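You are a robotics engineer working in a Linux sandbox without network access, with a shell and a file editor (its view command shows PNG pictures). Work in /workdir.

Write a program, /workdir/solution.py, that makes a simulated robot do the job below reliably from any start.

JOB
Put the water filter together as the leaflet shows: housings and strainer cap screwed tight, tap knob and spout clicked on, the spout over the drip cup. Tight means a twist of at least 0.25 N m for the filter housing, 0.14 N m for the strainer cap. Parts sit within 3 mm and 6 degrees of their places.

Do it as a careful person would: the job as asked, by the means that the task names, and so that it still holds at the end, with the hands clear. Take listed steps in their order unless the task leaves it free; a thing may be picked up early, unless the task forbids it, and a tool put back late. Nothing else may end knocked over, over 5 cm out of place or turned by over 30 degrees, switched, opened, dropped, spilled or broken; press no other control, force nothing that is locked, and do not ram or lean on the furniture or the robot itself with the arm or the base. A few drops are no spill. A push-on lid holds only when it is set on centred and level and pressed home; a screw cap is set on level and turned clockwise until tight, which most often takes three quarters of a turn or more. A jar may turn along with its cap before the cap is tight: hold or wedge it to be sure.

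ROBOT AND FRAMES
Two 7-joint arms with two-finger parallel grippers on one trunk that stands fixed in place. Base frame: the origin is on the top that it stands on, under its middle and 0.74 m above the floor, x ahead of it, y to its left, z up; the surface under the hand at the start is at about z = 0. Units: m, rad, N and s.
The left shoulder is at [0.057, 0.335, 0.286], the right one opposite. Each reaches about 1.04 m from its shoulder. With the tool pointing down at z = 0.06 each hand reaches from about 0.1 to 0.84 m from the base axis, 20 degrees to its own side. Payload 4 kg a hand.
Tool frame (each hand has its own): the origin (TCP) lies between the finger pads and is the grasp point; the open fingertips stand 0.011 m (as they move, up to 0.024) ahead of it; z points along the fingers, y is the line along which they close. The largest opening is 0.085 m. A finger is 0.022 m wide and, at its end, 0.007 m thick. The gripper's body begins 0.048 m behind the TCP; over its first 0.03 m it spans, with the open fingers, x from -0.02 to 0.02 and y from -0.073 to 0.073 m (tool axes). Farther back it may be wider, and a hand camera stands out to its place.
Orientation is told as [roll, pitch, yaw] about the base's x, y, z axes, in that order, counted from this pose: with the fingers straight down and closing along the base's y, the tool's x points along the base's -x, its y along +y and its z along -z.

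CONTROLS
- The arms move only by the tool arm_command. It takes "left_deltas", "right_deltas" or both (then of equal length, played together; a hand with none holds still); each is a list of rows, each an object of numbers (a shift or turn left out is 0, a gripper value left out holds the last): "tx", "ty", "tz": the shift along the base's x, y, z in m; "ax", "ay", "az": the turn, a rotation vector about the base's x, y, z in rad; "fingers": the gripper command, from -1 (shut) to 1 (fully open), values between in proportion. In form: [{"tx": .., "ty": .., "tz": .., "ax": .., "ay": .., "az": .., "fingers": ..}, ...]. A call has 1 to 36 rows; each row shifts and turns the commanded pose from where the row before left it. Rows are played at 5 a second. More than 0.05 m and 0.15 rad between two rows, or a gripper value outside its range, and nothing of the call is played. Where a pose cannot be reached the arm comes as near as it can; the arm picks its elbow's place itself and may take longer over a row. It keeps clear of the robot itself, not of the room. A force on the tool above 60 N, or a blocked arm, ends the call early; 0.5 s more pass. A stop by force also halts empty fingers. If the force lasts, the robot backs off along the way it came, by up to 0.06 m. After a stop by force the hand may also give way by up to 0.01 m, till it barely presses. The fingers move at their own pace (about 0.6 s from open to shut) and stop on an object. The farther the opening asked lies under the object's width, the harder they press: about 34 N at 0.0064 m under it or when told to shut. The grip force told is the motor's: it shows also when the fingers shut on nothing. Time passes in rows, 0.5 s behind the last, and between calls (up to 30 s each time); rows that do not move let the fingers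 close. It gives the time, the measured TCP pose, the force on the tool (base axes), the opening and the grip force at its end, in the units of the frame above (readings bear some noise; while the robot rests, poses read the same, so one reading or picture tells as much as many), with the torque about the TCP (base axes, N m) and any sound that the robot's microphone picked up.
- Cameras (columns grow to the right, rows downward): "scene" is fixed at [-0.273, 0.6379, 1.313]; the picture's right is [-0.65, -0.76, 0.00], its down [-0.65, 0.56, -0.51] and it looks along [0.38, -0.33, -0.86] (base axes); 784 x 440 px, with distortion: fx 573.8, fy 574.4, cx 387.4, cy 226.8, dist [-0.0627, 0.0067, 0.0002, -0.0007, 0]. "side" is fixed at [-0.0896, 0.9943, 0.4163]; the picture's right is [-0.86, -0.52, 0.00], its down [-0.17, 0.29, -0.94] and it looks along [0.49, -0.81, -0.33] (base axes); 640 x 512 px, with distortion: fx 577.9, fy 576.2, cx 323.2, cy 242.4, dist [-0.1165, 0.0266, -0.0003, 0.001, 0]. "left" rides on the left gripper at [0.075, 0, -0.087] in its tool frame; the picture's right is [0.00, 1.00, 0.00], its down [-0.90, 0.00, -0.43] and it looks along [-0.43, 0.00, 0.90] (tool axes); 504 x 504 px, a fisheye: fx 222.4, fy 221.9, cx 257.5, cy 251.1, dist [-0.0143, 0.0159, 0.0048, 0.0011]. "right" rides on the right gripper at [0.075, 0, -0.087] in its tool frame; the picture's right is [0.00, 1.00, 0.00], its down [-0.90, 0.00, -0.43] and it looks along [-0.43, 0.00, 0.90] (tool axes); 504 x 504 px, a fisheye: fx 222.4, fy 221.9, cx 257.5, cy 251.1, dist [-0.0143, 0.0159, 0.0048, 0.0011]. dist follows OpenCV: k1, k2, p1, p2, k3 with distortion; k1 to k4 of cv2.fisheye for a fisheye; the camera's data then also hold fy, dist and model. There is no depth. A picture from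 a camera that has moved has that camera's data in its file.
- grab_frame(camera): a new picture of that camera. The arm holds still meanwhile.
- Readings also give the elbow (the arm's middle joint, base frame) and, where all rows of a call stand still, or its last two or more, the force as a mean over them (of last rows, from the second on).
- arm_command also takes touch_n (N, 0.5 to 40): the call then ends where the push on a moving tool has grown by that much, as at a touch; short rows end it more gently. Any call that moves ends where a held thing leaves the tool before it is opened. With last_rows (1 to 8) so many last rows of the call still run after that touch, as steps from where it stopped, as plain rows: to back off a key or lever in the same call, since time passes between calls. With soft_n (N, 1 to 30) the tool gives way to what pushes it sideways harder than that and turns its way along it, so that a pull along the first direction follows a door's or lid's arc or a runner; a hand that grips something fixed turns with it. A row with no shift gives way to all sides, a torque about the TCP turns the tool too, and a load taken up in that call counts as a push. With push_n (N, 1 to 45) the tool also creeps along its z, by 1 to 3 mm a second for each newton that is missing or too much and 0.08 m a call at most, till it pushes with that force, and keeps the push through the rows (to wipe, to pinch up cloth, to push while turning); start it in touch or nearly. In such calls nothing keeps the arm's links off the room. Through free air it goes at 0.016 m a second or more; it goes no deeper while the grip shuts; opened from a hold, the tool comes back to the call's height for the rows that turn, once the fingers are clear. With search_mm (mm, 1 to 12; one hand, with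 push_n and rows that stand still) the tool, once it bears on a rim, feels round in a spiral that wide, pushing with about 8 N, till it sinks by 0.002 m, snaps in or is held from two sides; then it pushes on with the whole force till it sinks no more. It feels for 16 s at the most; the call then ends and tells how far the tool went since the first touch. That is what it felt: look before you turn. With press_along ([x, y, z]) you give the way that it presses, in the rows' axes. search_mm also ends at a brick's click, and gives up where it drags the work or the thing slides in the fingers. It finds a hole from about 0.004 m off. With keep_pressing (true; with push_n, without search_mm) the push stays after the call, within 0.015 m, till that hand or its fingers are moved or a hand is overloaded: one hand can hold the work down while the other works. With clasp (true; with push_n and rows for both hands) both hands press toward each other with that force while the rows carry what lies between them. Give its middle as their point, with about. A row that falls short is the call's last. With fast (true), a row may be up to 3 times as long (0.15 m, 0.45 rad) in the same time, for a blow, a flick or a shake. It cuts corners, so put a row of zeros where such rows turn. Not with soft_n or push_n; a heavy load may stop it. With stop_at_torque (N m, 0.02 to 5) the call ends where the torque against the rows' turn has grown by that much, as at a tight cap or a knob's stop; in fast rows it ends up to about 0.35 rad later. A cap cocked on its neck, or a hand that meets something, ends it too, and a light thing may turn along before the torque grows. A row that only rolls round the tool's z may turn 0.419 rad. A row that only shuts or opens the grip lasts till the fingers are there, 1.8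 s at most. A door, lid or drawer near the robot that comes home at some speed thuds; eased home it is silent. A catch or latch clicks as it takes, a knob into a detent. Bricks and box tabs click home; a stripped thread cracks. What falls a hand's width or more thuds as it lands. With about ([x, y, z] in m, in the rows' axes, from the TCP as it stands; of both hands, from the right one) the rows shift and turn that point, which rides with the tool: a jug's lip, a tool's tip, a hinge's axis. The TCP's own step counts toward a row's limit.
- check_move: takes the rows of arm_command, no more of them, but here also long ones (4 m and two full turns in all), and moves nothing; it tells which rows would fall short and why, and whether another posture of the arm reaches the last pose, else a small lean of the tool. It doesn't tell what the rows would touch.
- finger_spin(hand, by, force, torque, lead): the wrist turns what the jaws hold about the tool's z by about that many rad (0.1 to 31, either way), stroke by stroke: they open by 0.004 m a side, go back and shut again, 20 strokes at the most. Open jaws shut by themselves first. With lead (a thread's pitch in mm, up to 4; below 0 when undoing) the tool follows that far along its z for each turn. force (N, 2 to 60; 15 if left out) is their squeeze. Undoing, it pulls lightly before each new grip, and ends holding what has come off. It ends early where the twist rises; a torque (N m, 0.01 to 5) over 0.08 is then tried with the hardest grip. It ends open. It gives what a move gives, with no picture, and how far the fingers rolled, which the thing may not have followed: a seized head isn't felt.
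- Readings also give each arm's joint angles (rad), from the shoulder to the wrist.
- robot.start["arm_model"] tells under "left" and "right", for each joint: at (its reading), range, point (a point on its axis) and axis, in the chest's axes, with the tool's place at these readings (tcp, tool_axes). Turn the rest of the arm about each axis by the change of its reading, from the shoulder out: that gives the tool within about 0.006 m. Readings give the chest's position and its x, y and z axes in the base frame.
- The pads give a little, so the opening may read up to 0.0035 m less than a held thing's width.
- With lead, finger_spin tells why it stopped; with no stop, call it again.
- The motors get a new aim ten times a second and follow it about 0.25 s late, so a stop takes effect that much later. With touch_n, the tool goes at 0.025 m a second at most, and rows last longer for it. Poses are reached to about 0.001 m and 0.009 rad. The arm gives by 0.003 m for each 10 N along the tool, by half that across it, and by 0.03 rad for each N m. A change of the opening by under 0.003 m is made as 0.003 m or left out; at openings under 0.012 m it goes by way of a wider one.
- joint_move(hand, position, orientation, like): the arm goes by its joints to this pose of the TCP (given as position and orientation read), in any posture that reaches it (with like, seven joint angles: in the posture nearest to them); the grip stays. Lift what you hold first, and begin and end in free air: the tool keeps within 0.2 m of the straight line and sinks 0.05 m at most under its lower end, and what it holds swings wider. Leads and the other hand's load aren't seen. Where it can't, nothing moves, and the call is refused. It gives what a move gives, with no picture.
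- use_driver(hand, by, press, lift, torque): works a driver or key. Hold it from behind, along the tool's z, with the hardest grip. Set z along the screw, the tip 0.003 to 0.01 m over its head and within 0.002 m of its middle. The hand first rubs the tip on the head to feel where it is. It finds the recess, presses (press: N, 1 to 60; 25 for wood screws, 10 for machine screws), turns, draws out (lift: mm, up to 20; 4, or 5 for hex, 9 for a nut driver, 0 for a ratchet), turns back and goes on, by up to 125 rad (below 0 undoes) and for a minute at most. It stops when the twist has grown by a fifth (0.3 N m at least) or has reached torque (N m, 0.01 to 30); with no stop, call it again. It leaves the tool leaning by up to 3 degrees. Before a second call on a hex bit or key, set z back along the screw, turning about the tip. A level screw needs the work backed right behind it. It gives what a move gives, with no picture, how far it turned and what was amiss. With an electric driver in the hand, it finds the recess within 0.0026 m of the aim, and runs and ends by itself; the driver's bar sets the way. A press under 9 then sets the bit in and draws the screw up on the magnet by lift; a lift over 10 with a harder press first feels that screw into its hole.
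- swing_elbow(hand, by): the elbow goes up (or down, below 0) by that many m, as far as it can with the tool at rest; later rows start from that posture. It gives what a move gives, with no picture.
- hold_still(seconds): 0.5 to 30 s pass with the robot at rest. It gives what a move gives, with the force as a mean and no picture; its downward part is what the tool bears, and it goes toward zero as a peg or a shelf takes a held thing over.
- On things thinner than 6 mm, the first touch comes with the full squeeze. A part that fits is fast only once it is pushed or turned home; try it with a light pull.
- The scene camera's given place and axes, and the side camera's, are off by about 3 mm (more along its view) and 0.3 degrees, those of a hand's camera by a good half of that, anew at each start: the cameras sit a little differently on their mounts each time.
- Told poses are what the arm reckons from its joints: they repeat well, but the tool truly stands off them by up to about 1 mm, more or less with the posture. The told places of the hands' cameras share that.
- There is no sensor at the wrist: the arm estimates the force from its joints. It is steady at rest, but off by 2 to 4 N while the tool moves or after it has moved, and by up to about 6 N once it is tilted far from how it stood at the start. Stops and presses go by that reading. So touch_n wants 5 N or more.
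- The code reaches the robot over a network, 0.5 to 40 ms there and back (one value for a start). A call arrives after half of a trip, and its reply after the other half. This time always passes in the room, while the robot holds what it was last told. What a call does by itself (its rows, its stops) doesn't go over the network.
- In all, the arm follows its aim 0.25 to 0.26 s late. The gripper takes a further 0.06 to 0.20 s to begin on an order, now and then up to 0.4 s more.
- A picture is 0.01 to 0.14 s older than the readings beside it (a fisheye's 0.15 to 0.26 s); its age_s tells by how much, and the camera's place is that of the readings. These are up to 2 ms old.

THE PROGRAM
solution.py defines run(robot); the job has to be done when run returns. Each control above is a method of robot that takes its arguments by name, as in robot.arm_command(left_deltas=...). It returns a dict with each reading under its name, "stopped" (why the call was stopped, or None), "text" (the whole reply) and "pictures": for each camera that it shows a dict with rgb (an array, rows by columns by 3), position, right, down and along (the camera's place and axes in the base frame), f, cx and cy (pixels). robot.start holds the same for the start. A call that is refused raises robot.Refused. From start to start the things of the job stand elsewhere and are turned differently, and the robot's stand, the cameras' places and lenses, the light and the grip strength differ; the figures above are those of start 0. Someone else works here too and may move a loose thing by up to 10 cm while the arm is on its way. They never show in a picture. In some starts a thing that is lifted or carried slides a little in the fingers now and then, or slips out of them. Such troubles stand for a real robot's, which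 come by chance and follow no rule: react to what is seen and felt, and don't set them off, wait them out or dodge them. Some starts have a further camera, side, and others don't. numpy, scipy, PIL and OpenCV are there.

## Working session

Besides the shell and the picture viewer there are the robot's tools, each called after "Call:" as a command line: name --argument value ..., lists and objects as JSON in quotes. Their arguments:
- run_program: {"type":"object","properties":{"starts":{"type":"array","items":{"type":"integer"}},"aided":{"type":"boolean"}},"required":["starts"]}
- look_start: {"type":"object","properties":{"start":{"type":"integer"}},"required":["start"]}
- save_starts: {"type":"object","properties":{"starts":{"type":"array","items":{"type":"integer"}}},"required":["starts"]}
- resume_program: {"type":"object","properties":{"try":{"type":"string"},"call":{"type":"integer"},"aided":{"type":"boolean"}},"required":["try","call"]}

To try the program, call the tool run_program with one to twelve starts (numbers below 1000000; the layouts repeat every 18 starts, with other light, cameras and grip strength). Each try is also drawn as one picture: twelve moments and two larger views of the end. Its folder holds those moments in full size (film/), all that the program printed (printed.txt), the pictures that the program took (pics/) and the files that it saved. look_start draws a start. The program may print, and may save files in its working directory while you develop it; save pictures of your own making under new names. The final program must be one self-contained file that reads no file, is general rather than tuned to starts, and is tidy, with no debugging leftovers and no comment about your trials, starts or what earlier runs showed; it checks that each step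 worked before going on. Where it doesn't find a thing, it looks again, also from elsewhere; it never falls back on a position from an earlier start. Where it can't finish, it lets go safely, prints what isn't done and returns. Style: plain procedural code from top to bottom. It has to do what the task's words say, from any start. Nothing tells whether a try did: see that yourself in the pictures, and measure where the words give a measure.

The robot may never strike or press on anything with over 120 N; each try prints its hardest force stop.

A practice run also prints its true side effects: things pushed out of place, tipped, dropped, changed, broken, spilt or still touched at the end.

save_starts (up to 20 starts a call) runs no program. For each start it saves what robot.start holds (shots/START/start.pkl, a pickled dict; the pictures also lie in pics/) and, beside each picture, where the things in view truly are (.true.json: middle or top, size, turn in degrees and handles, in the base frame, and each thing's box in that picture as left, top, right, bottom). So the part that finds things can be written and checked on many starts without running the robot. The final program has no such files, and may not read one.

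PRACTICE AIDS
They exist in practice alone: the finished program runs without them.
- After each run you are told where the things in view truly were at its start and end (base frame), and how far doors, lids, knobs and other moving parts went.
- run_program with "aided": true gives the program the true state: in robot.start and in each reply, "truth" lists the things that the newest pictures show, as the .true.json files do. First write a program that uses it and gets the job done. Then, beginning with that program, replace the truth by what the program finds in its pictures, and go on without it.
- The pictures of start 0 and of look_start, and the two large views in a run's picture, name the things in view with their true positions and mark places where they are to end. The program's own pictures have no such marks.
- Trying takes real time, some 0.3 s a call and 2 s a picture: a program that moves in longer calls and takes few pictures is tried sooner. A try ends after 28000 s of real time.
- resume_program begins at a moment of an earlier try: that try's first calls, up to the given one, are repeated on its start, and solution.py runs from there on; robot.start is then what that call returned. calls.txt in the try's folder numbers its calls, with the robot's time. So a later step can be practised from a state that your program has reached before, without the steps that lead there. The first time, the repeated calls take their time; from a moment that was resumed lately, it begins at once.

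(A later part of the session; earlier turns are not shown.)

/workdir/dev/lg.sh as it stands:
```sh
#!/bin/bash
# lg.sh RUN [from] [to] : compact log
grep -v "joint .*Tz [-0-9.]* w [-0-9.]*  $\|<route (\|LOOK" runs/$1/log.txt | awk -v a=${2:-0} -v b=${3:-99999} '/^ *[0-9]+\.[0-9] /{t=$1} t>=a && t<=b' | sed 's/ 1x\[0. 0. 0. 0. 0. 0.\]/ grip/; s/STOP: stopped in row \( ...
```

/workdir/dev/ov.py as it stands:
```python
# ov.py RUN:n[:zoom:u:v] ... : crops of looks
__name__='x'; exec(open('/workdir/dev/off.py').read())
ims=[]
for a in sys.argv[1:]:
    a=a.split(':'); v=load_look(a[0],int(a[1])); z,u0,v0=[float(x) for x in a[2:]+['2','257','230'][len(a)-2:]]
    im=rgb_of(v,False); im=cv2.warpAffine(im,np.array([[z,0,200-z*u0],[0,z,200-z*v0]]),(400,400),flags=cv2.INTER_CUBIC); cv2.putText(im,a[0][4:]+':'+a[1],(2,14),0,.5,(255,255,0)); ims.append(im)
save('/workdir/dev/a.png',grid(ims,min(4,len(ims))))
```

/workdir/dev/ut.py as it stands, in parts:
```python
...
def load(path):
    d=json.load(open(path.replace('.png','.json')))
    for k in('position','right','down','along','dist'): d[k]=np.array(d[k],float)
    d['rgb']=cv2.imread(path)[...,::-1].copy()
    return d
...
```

View /workdir/dev/leaf.png

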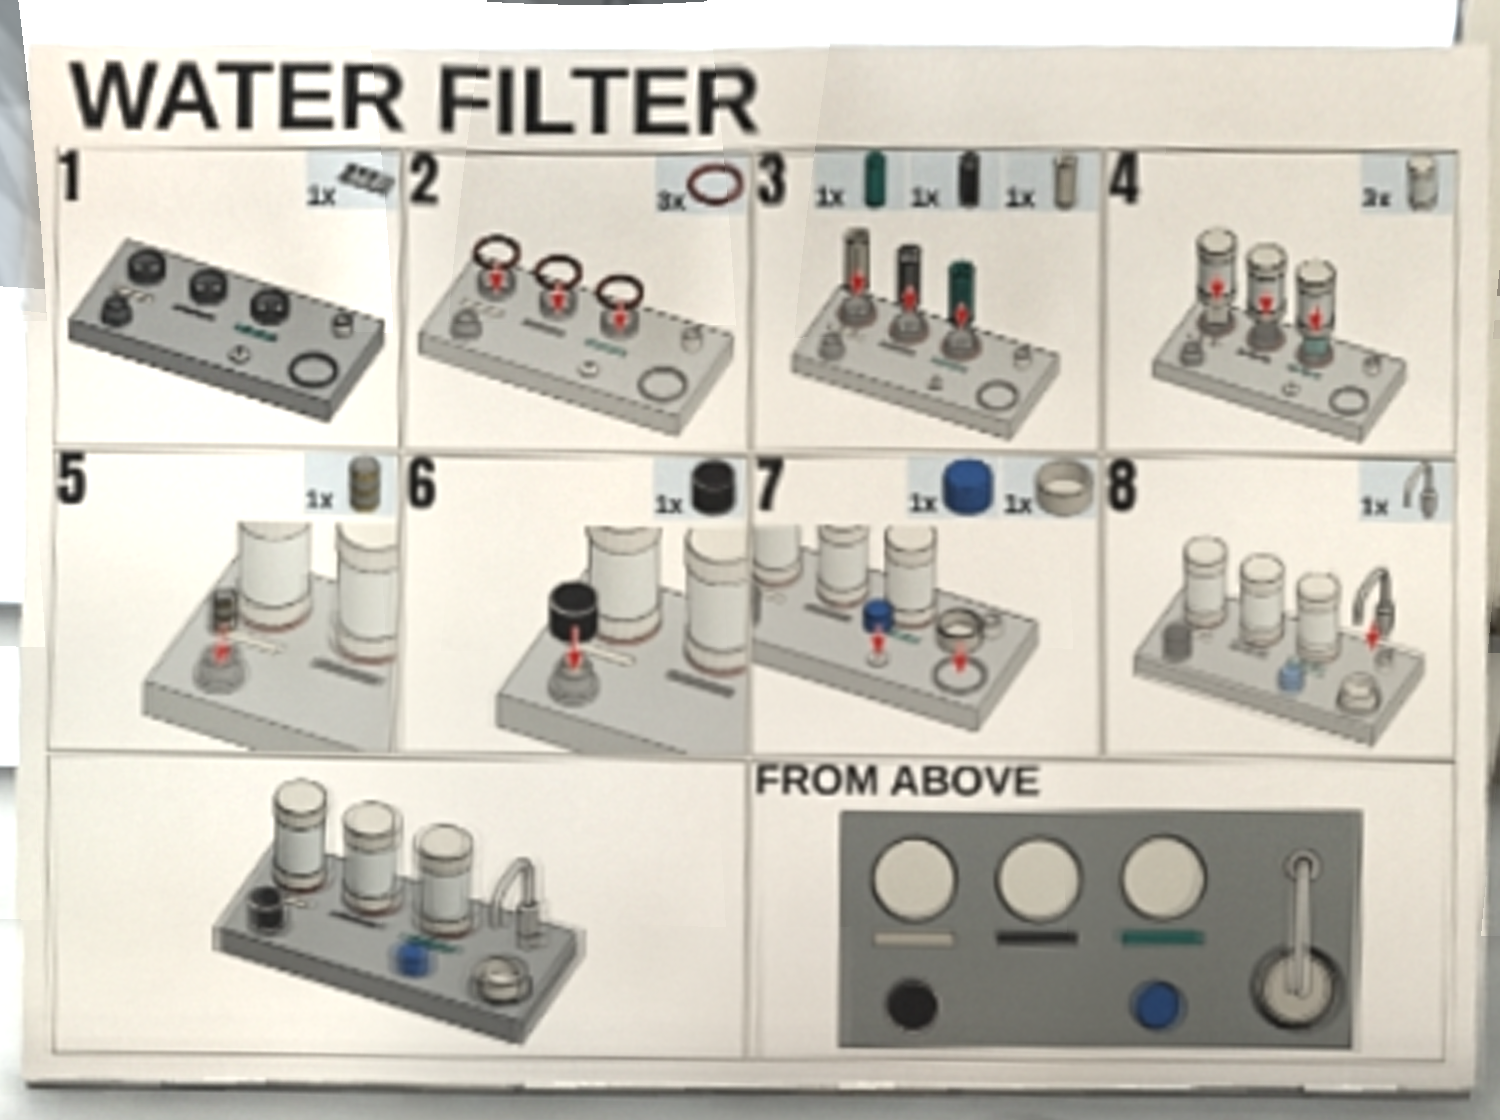

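```bash
cd /workdir; python dev/ov.py 019_start2:37:4:257:225 019_start2:50:4:257:225 019_start2:51:3:257:225 019_start2:53:3:257:225 019_start2:67:3:257:225 019_start2:68:3:257:245 019_start2:69:3:257:245 019_start2:70:4:257:225
```

```text
(no output)
```

View /workdir/dev/a.png

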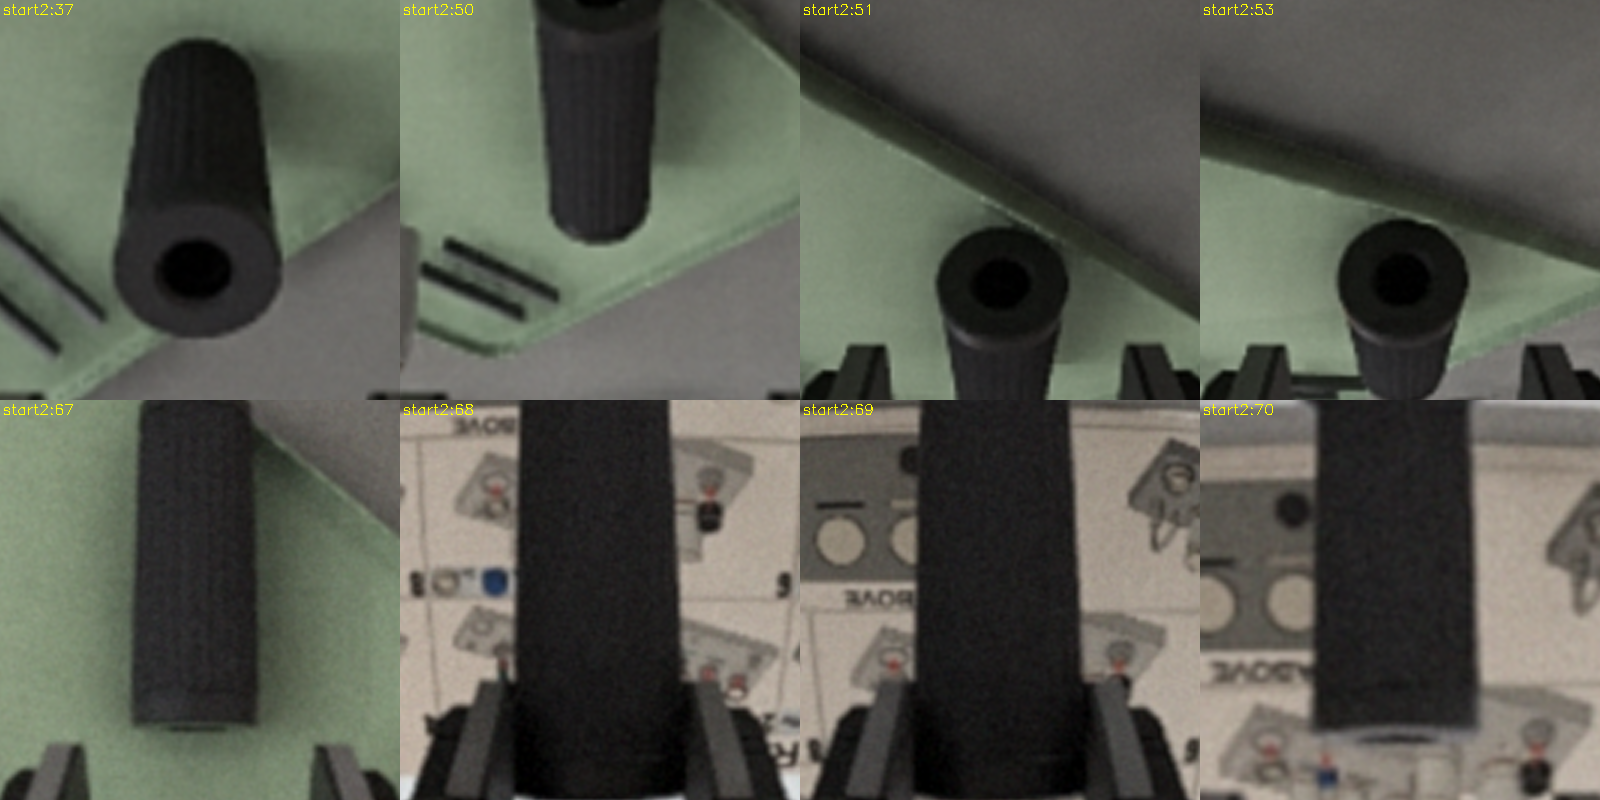

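```bash
cd /workdir; awk '/\[/{n=$1" "$2; if($2~/\[/) n=$1; print n, $NF}' dev/all.txt | sort | uniq -c; cat dev/t9.py; grep -n "put_aside\|>put \|<put \|follow_load" runs/019_start15/log.txt | sed -n '/hous/,$p' | head -20 | cut -c1-150;  W=170 dev/lg.sh 019_start12 685 700 | head -24
```

```text
      1 ---- 0 0.2857]
      1 ---- 1 0.2859]
      1 ---- 10 0.2858]
      1 ---- 11 0.2858]
      1 ---- 12 0.2858]
      1 ---- 13 0.286]
      1 ---- 14 0.2857]
      1 ---- 15 0.2857]
      1 ---- 16 0.2857]
      1 ---- 17 0.2859]
      1 ---- 2 0.2859]
      1 ---- 3 0.2857]
      1 ---- 4 0.2858]
      1 ---- 5 0.2859]
      1 ---- 6 0.2858]
      1 ---- 7 0.286]
      1 ---- 8 0.2858]
      1 ---- 9 0.2858]
     18 carbon cartridge 0
      2 cartridge tray 0
     18 drip cup 0
      2 filter housing 0
     52 filter housing 90
     17 mesh strainer 0
      1 mesh strainer 90
     18 mineral cartridge 0
     54 sealing ring 0
     18 sediment cartridge 0
     18 spout 2
     18 strainer cap 0
     18 tap knob 0
     34 water filter 0
exec(open('/workdir/dev/off.py').read())
np.set_printoptions(precision=2,suppress=True,linewidth=200)
def world(k):
    setup(k); _,_,W['table']=pickle.load(open('/tmp/big%d.pkl'%k,'rb')); W['things']=[true_pose(t) for t in truth(k)]; W['failed']=[]; W['hand']='left'
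    # thin out duplicates
    T=[]
    for t in W['things']:
        if not any(u['kind']==t['kind'] and apart(u['pose'],t['pose'])<.02 for u in T): T.append(t)
    W['things']=T
    for kind in ('tray','leaflet'):
        if len(things_of(kind))<1+(kind=='tray'):
            W['things']=[t for t in W['things'] if t['kind']!=kind]+[t for t in pickle.load(open('/tmp/big%d.pkl'%k,'rb'))[0] if t['kind']==kind]
    for r in things_of('ring'):
        r['pose'][2,3]=.0145
        tr=min(things_of('tray'),key=lambda t:apart(t['pose'],r['pose'])); W['things'].append(dict(kind='rails',pose=pose((*r['pose'][:2,3],0),tr['pose'][:3,:3])))
if __name__=='__main__':
  for k in [int(a) for a in sys.argv[1:]] or range(18):
    world(k); base=things_of('base')[0]; s='#%d'%k; t0=time.time()
    for kind,name,seat in STEPS:
        thing=[t for t in things_of(kind) if 'seat' not in t][0]; goal=base['pose']@seat
        for n in range(3):
            p=plan_move(thing,goal)
            if p is None: s+=' %s:NONE'%kind[:3]; break
            _,hand,T,w,spot=p; W['hand']=hand
            c=rate(hand,thing,T,lift_of(kind,thing['pose']))
            s+=' %s:%s%.0f/%.1f'%(kind[:3],hand[0],np.degrees(np.arccos(-T[2,2])),c)
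            if spot is None: break
            s+='>'; thing['pose']=spot
        thing['pose']=goal; thing['seat']=seat
    print(s,'%.0fs'%(time.time()-t0))
419: 501.9  >put hous left <[265.4 -32.2 103.2] 0deg> <[-120.   34.  103.] 0deg>
424: 505.8   <follow_load None hous@[265. -32. 203.] err [0.3 0.6 0.1] tilt 0.4/0 m0.27 
429: 511.1   <follow_load None hous@[264. -33. 131.] err [0.5 0.1 0.3] tilt 0.1/0 m0.49 
440: 519.3  <put True  
510: 637.0  >put hous right <[308.8 -99.2 103.6] 0deg> <[-40.  34. 103.] 0deg>
515: 642.3   <follow_load None hous@[ 308. -102.  201.] err [ 0.  -1.7 -1.9] tilt 1.5/2 m0.52 
520: 647.6   <follow_load None hous@[ 310. -100.  132.] err [ 0.7 -2.1 -2.2] tilt 0.1/0 m0.58 
531: 655.5  <put True  
611: 803.3  >put hous left <[ 355.9 -171.4  102.6] 0deg> <[ 40.  34. 103.] 0deg>
616: 812.6   <follow_load None hous@[ 359. -169.  204.] err [ 5.2  4.4 -0. ] tilt 7.3/2 m0.21 
625: 819.0   <follow_load None hous@[ 355. -170.  203.] err [ 5.6  3.9 -0.1] tilt 0.6/9 m0.26 
632: 824.3   <follow_load None hous@[ 354. -171.  204.] err [ 5.1  4.4 -0.5] tilt 0.3/9 m0.27 
638: 828.5  <put False  
639: 828.5  >put_aside hous left
640: 828.5   >put hous left <[400.   0.  53.] 0deg>
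645: 835.5    <follow_load None hous@[400.  -0. 203.] err [ 3.3  4.6 -0. ] tilt 1.0/9 m0.22 
649: 842.8    <follow_load None hous@[400.  -0.  81.] err [ 3.   5.  -0.3] tilt 0.2/7 m0.25 
660: 851.9   <put True  
661: 851.9  <put_aside None  
696: 900.5  >put hous left <[ 354.6 -169.8  103.4] 0deg> <[ 40.  34. 103.] 0deg>
 685.1 #392 l 19x[ 0.3 -0.1 -94.6 -0. 0.1 0.2] {'touch_n': 7} -> [ 188. -207.3 71.8] F [-1. -0.2 0.2] Tz 0.19 w 64.8 
 686.1 <follow_parts None hous@[ 174. -297. 29.] err [1.3 0.7 1.5] tilt 89.8/90 m0.73 
 686.8 #395 l 1x[ 0.3 -0.2 -0.9 -0.1 0.1 0.1] -> [ 188. -207.3 71.4] F [-0.8 -0.2 -0.2] Tz 0.07 w 64.8 
 689.5 #396 l 11x[ -4.9 -34.4 -36.1 0.2 -0.2 0.1] {'touch_n': 7} -> [ 184.1 -241. 34.5] F [ 0.7 -0.2 -0.3] Tz 0.03 w 64.8 
 690.6 #397 l grip -> [ 184.5 -241.1 35.7] F [ 0.5 -0.5 -0.2] Tz 0.05 w 54.0 
 692.1 #398 l 5x[-0.4 0.1 23.8 0. 0. 0. ] {'touch_n': 12} -> [ 184.1 -241.2 59.6] F [ 0. 0.2 -1.8] Tz -0.02 w 54.0 
 694.0 #399 l 7x[ 0. 0.2 123.5 -0.1 0. 0.1] -> [ 184.6 -241.3 182.3] F [ 0.1 -0.3 -0.6] Tz -0.10 w 54.0 
 694.0 <pick True 
 694.0 >put hous left <[375.6 -19.8 104.7] 0deg> <[-120. 34. 103.] 0deg>
 694.0 #400 joint_move REFUSED it found no way there; nothing moved
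 694.0 #401 joint_move REFUSED it found no way there; nothing moved
 694.0 #402 joint_move REFUSED it found no way there; nothing moved
 694.0 <put False 
 694.0 >put_aside hous left
 694.0 >put hous left <[ 180. -185. 53.] 0deg>
 694.0 #403 joint_move REFUSED it found no way there; nothing moved
 694.0 #404 joint_move REFUSED it found no way there; nothing moved
 694.0 #405 joint_move REFUSED it found no way there; nothing moved
 694.0 <put False 
 694.0 >put hous left <[200. 15. 53.] 0deg>
 694.0 #406 joint_move REFUSED it found no way there; nothing moved
 694.0 #407 joint_move REFUSED it found no way there; nothing moved
 694.0 #408 joint_move REFUSED it found no way there; nothing moved
 694.0 <put False 
```

```bash
cd /workdir; W=170 dev/lg.sh 019_start12 694.1 735 | head -30; grep -n LOOK runs/019_start15/log.txt | awk '$2>500 && $2<512 || $2>636 && $2<648 || $2>790 && $2<915' | tr '\n' ';'; python - <<'EOF'
import sys; sys.path.insert(0,'/workdir/dev')
import pickle,numpy as np
np.set_printoptions(precision=2,suppress=True)
import re
L=open('/workdir/runs/019_start12/log.txt').read()
n=int(re.search(r'686\.1 +#\d+ LOOK (\d+)',L).group(1))
rd=pickle.load(open('/workdir/runs/019_start12/looks/%03d.pkl'%n,'rb'))[2]
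print(rd['left_joint angles'],rd['right_joint angles'],rd['left_elbow'],rd['left_orientation'])
EOF
```

```text
 696.8 <follow_load None hous@[ 174. -298. 175.] err [2. 1.1 1.1] tilt 89.8/90 m0.62 
 697.6 #418 l 1x[-0.4 1. 1.7 -0.2 0. -0.1] -> [ 182.3 -239.8 184.7] F [ 0.6 -0.3 -2. ] Tz -0.12 w 54.0 
 702.9 #419 l 24x[ 0.3 0.3 -119. -0.1 0.1 0.3] {'touch_n': 7} -> [ 182.3 -239.2 64.7] F [-1.1 0.1 -0.1] Tz 0.19 w 54.0 
 703.9 <follow_load None hous@[ 174. -297. 57.] err [1.6 0.2 0.7] tilt 89.7/90 m0.64 
 704.6 #422 l 1x[-0.4 -0.1 2. 0.3 -0.1 0.2] -> [ 182.4 -239.6 66.6] F [-0.1 0.9 -0.9] Tz 0.10 w 54.0 
 704.6 >set_down hous left <[ 182.4 -239.5 38.4] 44deg> False
 706.3 #423 l 6x[ 0. 0.1 -22.2 -0. 0.2 -0.1] {'touch_n': 7} -> [ 181.8 -239.9 44.6] F [-0.5 0. 0.3] Tz 0.08 w 54.0 
 708.0 #424 l 6x[ 0.6 0.4 -10.2 -0. 0.2 -0.1] {'touch_n': 6} -> [ 182.6 -239.3 35.6] F [ 0.2 -0.9 2.8] Tz 0.08 w 54.0 
 708.0 <set_down True 
 709.0 #425 l grip -> [ 182.3 -238.8 34. ] F [-0.5 -1. -0.3] Tz 0.05 w 65.2 
 710.2 #426 l 4x[ 2.3 13.7 14.4 0. 0. 0. ] {'touch_n': 12} -> [ 184.9 -225.7 48.9] F [ 0.6 -1.7 -1.2] Tz -0.13 w 65.2 
 711.2 #427 l 2x[ 3.1 21.1 21.1 0.1 -0. 0. ] -> [ 188.2 -203.8 70. ] F [-0.9 0.6 -0.3] Tz 0.02 w 65.2 
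 712.5 #428 l 4x[-0.2 -0.8 97.3 0. 0.1 -0.1] -> [ 187.5 -204.5 167.4] F [ 2.3 0.5 -0.3] Tz -0.35 w 65.2 
 712.5 <put True 
 712.5 <put_aside None 
 712.5 <plan_move (2.47,left,<[137.6 -30.3 44.6] 10deg>,0.054,<[ 120. -145. 27.] 90deg>) [cpu 4.0]
 712.5 <plan_move (1.432,left,<[ 182.7 -241.3 37. ] 44deg>,0.054,None) 
 712.5 <plan_move (1.445,left,<[577. 222.2 34.3] 44deg>,0.054,None) 
 712.5 >pick hous left <[ 182.7 -241.3 37. ] 44deg> 0.054
 719.3 #430 l grip -> [ 187.9 -207. 167.4] F [1.2 1. 0.2] Tz -0.13 w 65.2 
 720.3 <follow_parts None hous@[ 170. -296. 30.] err [1.1 1.3 2.7] tilt 89.8/90 m0.72 
 724.7 #433 l 19x[ -2.4 0.9 -94.7 0.2 -0.3 -0.3] {'touch_n': 7} -> [ 186.9 -206.4 72.4] F [0.2 0. 0.2] Tz -0.04 w 65.2 
 725.7 <follow_parts None hous@[ 170. -296. 28.] err [1.1 0.7 1.4] tilt 89.9/90 m0.68 
 726.5 #436 l 1x[-1.5 -0.2 -1.5 0. 0.2 -0.3] -> [ 185.6 -207.3 71.4] F [ 0. 0.4 -0.7] Tz -0.02 w 65.2 
 729.0 #437 l 10x[ -6. -33.4 -36.3 0.2 0.2 0.2] {'touch_n': 7} -> [ 178.9 -240.2 34.5] F [0.4 0.8 0.5] Tz 0.10 w 65.2 
 730.1 #438 l grip -> [ 178.9 -240.1 34.5] F [0.3 0.5 0.7] Tz 0.11 w 53.3 
 731.8 #439 l 6x[ 0. -0.1 25. 0.1 -0. -0. ] {'touch_n': 12} -> [ 179.2 -240.1 60.1] F [ 0.2 0.2 -1.1] Tz 0.04 w 53.3 
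 733.0 #440 l 7x[ -0.3 -0.1 123.1 0. 0. 0. ] -> [ 179.4 -239.7 126. ] F [ 0.2 0.5 -1.6] Tz -0.01 w 43.9 STOP4 the held thing left the tool; the commanded pose is now the 
 733.0 <pick True 
 733.0 >put hous left <[375.6 -19.8 104.7] 0deg> <[-120. 34. 103.] 0deg>
423: 505.8   #285 LOOK 52 l;428: 511.1   #289 LOOK 53 l;514: 642.3   #356 LOOK 58 r;519: 647.6   #360 LOOK 59 r;603: 795.0   #429 LOOK 64 l;615: 812.6   #438 LOOK 65 l;624: 819.0   #445 LOOK 66 l;631: 824.3   #451 LOOK 67 l;644: 835.5    #459 LOOK 68 l;648: 842.8    #463 LOOK 69 l;668: 863.8   #476 LOOK 70 l;674: 869.4    #480 LOOK 71 l;677: 875.5    #483 LOOK 72 l;680: 883.4    #486 LOOK 73 l;688: 891.9   #490 LOOK 74 l;700: 904.3   #499 LOOK 75 l;705: 909.6   #503 LOOK 76 l;[1.166, 0.73, 0.082, 2.143, 0.895, -0.604, -0.354] [0.019, -0.25, 0.007, 0.998, 0.009, 1.902, -0.007] [0.176, 0.074, 0.5991] [-0.001, 0.763, 1.41]
```

```bash
cd /workdir; python dev/ov.py 019_start15:52:1.6:257:215 019_start15:58:1.6:257:215 019_start15:64:1.6:257:215 019_start15:65:1.6:257:215 019_start15:66:1.6:257:215 019_start15:69:1.6:257:215 019_start15:70:1.6:257:215 019_start15:75:1.6:257:215; W=170 dev/lg.sh 019_start15 786 830 | head -40
```

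```text
 788.6 #424 l grip -> [424.1 241.2 167. ] F [-0.2 -0.1 1.7] Tz 0.14 w 65.2 
 789.6 <follow_parts None hous@[338. 227. 30.] err [-3.1 0.4 -1. ] tilt 89.8/90 m0.72 
 794.0 #427 l 19x[ -1.6 -2.8 -90.4 0.1 0.2 -0.7] {'touch_n': 7} -> [422.2 238.6 75.3] F [-2.1 -0.8 2.3] Tz 0.04 w 65.2 
 795.0 <follow_parts None hous@[338. 228. 31.] err [-3. 0.6 0.1] tilt 89.9/90 m0.56 
 795.8 #430 l 1x[ 0.3 -0. 2.1 -0.2 -0.5 0.4] -> [422.5 238.4 77.9] F [ 0.5 0.2 -0.6] Tz -0.01 w 65.2 
 798.2 #431 l 10x[-34.4 -4.3 -35.9 0.2 -0.2 -0.1] {'touch_n': 7} -> [388.1 234.5 41.6] F [-0.8 -0.7 0.2] Tz -0.03 w 65.2 
 799.9 #432 l grip -> [388.3 234.5 42.5] F [ 0.2 -0.5 -0.6] Tz -0.05 w 52.8 
 801.4 #433 l 5x[-0.2 0. 24.1 0.1 0. -0.1] {'touch_n': 12} -> [387.8 234.8 66.3] F [ 0. -0.9 0. ] Tz -0.15 w 52.8 
 803.3 #434 l 7x[ 0.3 -0.3 121.2 0.1 0. -0.1] -> [387.9 235. 187.6] F [-1.5 0.8 0.1] Tz 0.14 w 52.8 
 803.3 <pick True 
 803.3 >put hous left <[ 355.9 -171.4 102.6] 0deg> <[ 40. 34. 103.] 0deg>
 812.6 <follow_load None hous@[ 359. -169. 204.] err [ 5.2 4.4 -0. ] tilt 7.3/2 m0.21 
 812.6 <follow_base True base@[ 304. -155. 29.] err [ 0.4 -0. 0.3] tilt 0.0/0 yaw -57.0/-57.0 m0.75 
 813.4 #439 l 1x[ 0.7 1.8 -1.5 -3.9 6.1 -0. ] -> [ 364.9 -164.1 252.6] F [-1.3 0.1 0.6] Tz 0.14 w 52.8 
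 815.2 #440 l 15x[ 0.7 0.7 -73.4 0.1 0. 0.1] {'touch_n': 7} -> [ 365.8 -163.7 234.7] F [-2.2 -0.8 0.7] Tz 0.07 w 52.8 STOP6 touch
 816.2 #441 l 12x[ -0.2 0.3 -55.5 -0. 0.2 -0.1] {'touch_n': 7} -> [ 366. -163.5 234.6] F [-0.9 0.3 0.5] Tz 0.18 w 52.8 STOP3 touch
 817.1 #442 l 1x[-0.4 0.1 17. -0. 0.2 -0.1] -> [ 365.2 -163.6 251.6] F [-3.1 -0.5 -1. ] Tz 0.12 w 52.8 
 819.0 <follow_load None hous@[ 355. -170. 203.] err [ 5.6 3.9 -0.1] tilt 0.6/9 m0.26 
 819.0 <follow_base True base@[ 305. -155. 29.] err [ 0.7 -0.2 0.4] tilt 0.0/0 yaw -56.8/-57.0 m0.78 
 819.8 #446 l 1x[ 0. -0.1 0.3 0.2 -0.6 0. ] -> [ 365.6 -163.6 251.8] F [-1. -0.7 -0.6] Tz -0.08 w 52.8 
 821.5 #447 l 15x[ 0.2 -0.3 -72.5 0.2 0.2 0.1] {'touch_n': 7} -> [ 365.8 -163.1 234.5] F [-2.5 0.3 1.4] Tz 0.20 w 52.8 STOP6 touch
 822.5 #448 l 12x[ 0. -0.8 -55.2 0.1 0.1 0.1] {'touch_n': 7} -> [ 366. -162.9 234.5] F [-2.8 -1.4 2.6] Tz 0.04 w 52.8 STOP3 touch
 823.2 #449 l 1x[-0.2 -1. 16.5 0.1 0.2 0. ] -> [ 365.3 -164.6 250.5] F [-2.3 0.1 0. ] Tz 0.17 w 52.8 
 824.3 <follow_load None hous@[ 354. -171. 204.] err [ 5.1 4.4 -0.5] tilt 0.3/9 m0.27 
 824.3 <follow_base True base@[ 304. -155. 29.] err [0.2 0. 0.4] tilt 0.0/0 yaw -56.7/-57.0 m0.78 
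 825.1 #452 l 1x[ 0.3 1. -0.5 -0.2 -0.3 0.1] -> [ 365.8 -163.5 250.6] F [ 0.6 -1.8 -0.8] Tz -0.22 w 52.8 
 826.7 #453 l 15x[ -0.1 0.1 -71.6 0.1 0.1 0.1] {'touch_n': 7} -> [ 365.9 -163.2 234.8] F [-2.9 0.6 1.3] Tz 0.21 w 52.8 STOP6 touch
 827.8 #454 l 12x[ -0.2 -0.2 -55.8 0.1 0.1 0.1] {'touch_n': 7} -> [ 366.1 -163.2 234.8] F [-0.7 1. 1.2] Tz 0.19 w 52.8 STOP3 touch
 828.5 #455 l 1x[-0.4 -0.2 15.8 0.1 0.1 0.1] -> [ 365.3 -163.6 249.7] F [-0.8 -0.8 -0.2] Tz 0.04 w 52.8 
 828.5 <put False 
 828.5 >put_aside hous left
 828.5 >put hous left <[400. 0. 53.] 0deg>
```

View /workdir/dev/a.png

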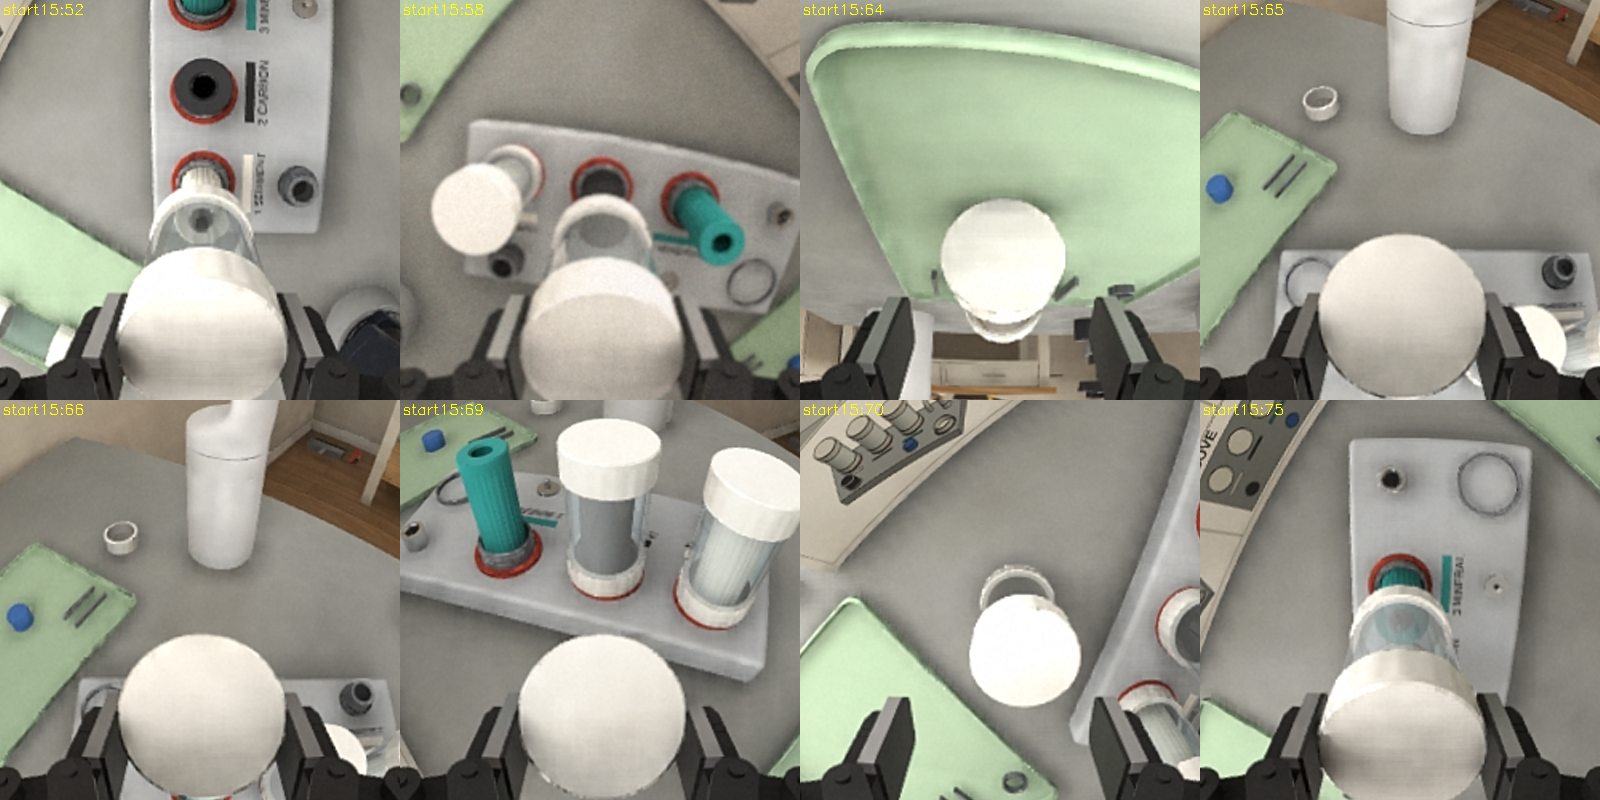

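```bash
cd /workdir; grep -n "REFUSED" runs/019_*/log.txt | cut -c1-120 | awk -F: '{print $1}' | uniq -c; sed -n '/^ 694.0  <pick/,/^ 696.8/p' runs/019_start12/log.txt | cut -c1-330 | grep -v "^ 694.0 *[<>]put" | head -24
```

```text
     15 runs/019_start12/log.txt
 694.0  <pick True  
 694.0   <route ([ 0.4  0.1 -0.   1.7 -0.8  1.2 -1.1],[ 0.4  0.3 -0.   2.1 -1.1  0.8 -1.1])  
 694.0   #400 joint_move REFUSED it found no way there; nothing moved
 694.0   <route ([ 1.3  0.2 -0.   1.9  0.9  1.1  1.1],[ 1.3  0.3 -0.   2.   1.1  0.9  1.1])  
 694.0   #401 joint_move REFUSED it found no way there; nothing moved
 694.0   <route ([ 1.   0.2  0.   1.5  0.   1.4 -1. ],[ 0.3  0.5 -0.   1.7 -0.8  1.3 -1. ])  
 694.0   #402 joint_move REFUSED it found no way there; nothing moved
 694.0    <route ([ 1.2  0.3 -0.   1.7 -0.7  0.6 -1.1],[ 0.9  0.4 -0.   1.9 -1.1  0.8 -1.2])  
 694.0    #403 joint_move REFUSED it found no way there; nothing moved
 694.0    <route ([ 1.2  0.3 -0.   1.4 -0.5  0.9 -1.1],[ 0.9  0.6 -0.   1.5 -0.8  1.3 -1.1])  
 694.0    #404 joint_move REFUSED it found no way there; nothing moved
 694.0    <route ([ 1.8  0.4 -0.   1.4  0.7  1.7  1. ],[ 1.8  0.7 -0.   1.3  0.7  1.5  1. ])  
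 694.0    #405 joint_move REFUSED it found no way there; nothing moved
 694.0    <route ([ 1.   0.2  0.   1.5  0.   1.4 -0.9],[ 0.5  0.3 -0.   2.  -0.8  1.3 -0.8])  
 694.0    #406 joint_move REFUSED it found no way there; nothing moved
 694.0    <route ([ 1.6  0.5 -0.   1.5  0.5  1.8  0.6],[ 1.6  0.6 -0.   1.6  0.5  1.7  0.6])  
 694.0    #407 joint_move REFUSED it found no way there; nothing moved
 694.0    <route ([ 1.   0.2  0.   1.5  0.   1.4 -0.8],[ 0.6  0.5 -0.   1.7 -0.6  1.6 -0.6])  
 694.0    #408 joint_move REFUSED it found no way there; nothing moved
 694.0    <route ([ 1.   0.2  0.   1.5  0.   1.4 -0.5],[ 1.2  0.3 -0.   2.   0.   1.7  0. ])  
 694.0    #409 joint_move REFUSED it found no way there; nothing moved
 694.0    <route ([ 1.   0.2  0.   1.5  0.   1.4 -0.6],[ 0.9  0.3 -0.   2.  -0.1  1.6 -0.1])  
 694.0    #410 joint_move REFUSED it found no way there; nothing moved
 694.0    <route ([ 1.   0.2  0.   1.5  0.   1.4 -0.7],[ 0.5  0.3 -0.   2.1 -0.3  1.6 -0.3])  
```

```bash
cd /workdir; grep -A22 "^1843.4.*<survey" runs/019_start2/log.txt | cut -c1-130 | grep -i "spou\|cup\|tray"; grep -A22 "^16[0-9][0-9].*<survey" runs/019_start2/log.txt | cut -c1-130 | grep -i "cup"; grep LOOK runs/019_start2/log.txt | awk '$1>1779 && $1<1845' | tr '\n' ';'; W=150 dev/lg.sh 019_start2 1590 1633 | grep -v "^ *[a-z]*@" | head -20; for s in 2 5 8 15; do grep -h "<screw\|>screw" runs/019_start$s/log.txt | tr -s ' ' | tr '\n' ';'; echo; done; cat dev/sv.py
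```

```text
          cup@[ 327. -274.   48.] err [ 0.6  1.1 -0. ] tilt 0.0/0 m0.85
          tray@[339.7 190.   -0.2] tilt 0 m0.54
          tray@[ 341.4 -471.4   -0.1] tilt 0 m0.45
          spou@[ 427. -389.    7.] err [ 48.6 -26.7  -9.5] tilt 87.1/97 m0.33
          cup@[ 190. -591.   12.] err [-2.  -3.5 -7. ] tilt 0.0/21 m0.43
1600.2  >pick cup right <[ 189.1 -593.2   32. ] 10deg> 0.048
1783.6    #964 LOOK 156 r;1787.2    #967 LOOK 157 r;1795.1    #970 LOOK 158 r;1798.6    #973 LOOK 159 r;1803.6    #976 LOOK 160 r;1807.3    #979 LOOK 161 r;1819.8    #984 LOOK 162 l;1823.4    #987 LOOK 163 l;1831.3    #990 LOOK 164 l;1834.6    #993 LOOK 165 l;1839.7    #996 LOOK 166 l;1843.4    #999 LOOK 167 l;1600.2 <survey None 
 table [ -95. -815. 720. 475.] [cpu 4.1]
1600.2 <put_aside None [cpu 4.1]
1600.2 <plan_move (1.749,right,<[ 189.1 -593.2 32. ] 10deg>,0.048,None) 
1600.2 >pick cup right <[ 189.1 -593.2 32. ] 10deg> 0.048
1616.4 #865 r grip -> [ 185.8 -601.2 173.8] F [-2.7 -2.1 -0.3] Tz 0.12 w 59.1 
1617.5 <follow_parts None cup@[ 189. -589. 12.] err [-3.4 -2.1 -7. ] tilt 0.0/21 m0.55 
1621.8 #868 r 19x[ -1.1 1.3 -92.5 -0. 0. -0. ] {'touch_n': 7} -> [ 184.2 -599.1 80.3] F [-3.6 0.2 -0.2] Tz 0.08 w 59.1 
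1622.9 <follow_parts None cup@[ 188. -589. 12.] err [-3.6 -1.8 -7. ] tilt 0.0/21 m0.47 
1623.7 #871 r 1x[ 0.2 -0.1 0.6 -0. 0. -0. ] -> [ 184.3 -599.4 80.6] F [-3.5 0.4 -0.3] Tz 0.09 w 59.1 
1626.2 #872 r 10x[ 3.2 8. -48.6 -0. 0. -0. ] {'touch_n': 7} -> [ 186.7 -591.5 32.4] F [-1.2 -1.6 -0.1] Tz 0.15 w 59.1 
1627.1 #873 r grip -> [ 186.7 -591.5 32.4] F [-1.2 -1.4 0.2] Tz 0.15 w 48.8 
1628.6 #874 r 5x[ 0. 0. 25. 0. 0. 0.] {'touch_n': 12} -> [ 187.4 -591.8 56.7] F [-1. -0.8 -0.5] Tz -0.09 w 48.8 
1630.5 #875 r 7x[ -0.7 0.3 125.7 0. 0. 0. ] -> [ 186.9 -591.4 183.9] F [-2.4 -0.8 0.6] Tz -0.01 w 48.8 
1630.5 <pick True 
1630.5 >put cup right <[ 326.7 -273.7 47.9] 0deg> <[130. -38. 48.] 0deg>
1632.9 #876 joint r -> [ 303.8 -474.2 183.1] F [-0.7 -2.3 -1.7] Tz 0.03 w 38.0 STOP: stopped (right hand): the held thing left the tool; the commanded
1632.9 <put False 
1632.9 >put_aside cup right
 667.9 >screw hous; 765.2 <screw True ; 822.2 >screw hous; 932.9 <screw True ;1033.6 >screw hous;1178.9 <screw False ;1178.9 >screw hous;1247.9 <screw True [cpu 1.0];1335.0 >screw cap;1459.2 <screw True ;
 462.0 >screw hous; 580.8 <screw True ; 629.0 >screw hous; 728.0 <screw True ; 836.5 >screw hous; 935.9 <screw True ;1052.8 >screw cap;1169.6 <screw True ;
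 496.3 >screw hous; 614.9 <screw True ; 672.1 >screw hous; 786.9 <screw True ;
 520.3 >screw hous; 615.7 <screw True ; 656.5 >screw hous; 778.2 <screw True ; 918.7 >screw hous;1013.1 <screw True ;1171.8 >screw cap;1310.3 <screw True ;
import sys,pickle,glob,json; sys.path.insert(0,'/workdir/dev')
from ut import *
def survey(k):
    return pickle.load(open(glob.glob('/workdir/runs/01[23]_start%d/e.pkl'%k)[0],'rb'))['survey']
def truth(k):
    T={}
    for a in survey(k):
        for t in a[2]: T[(t['name'],round(t['centre'][0],2),round(t['centre'][1],2))]=t
    return list(T.values())
```

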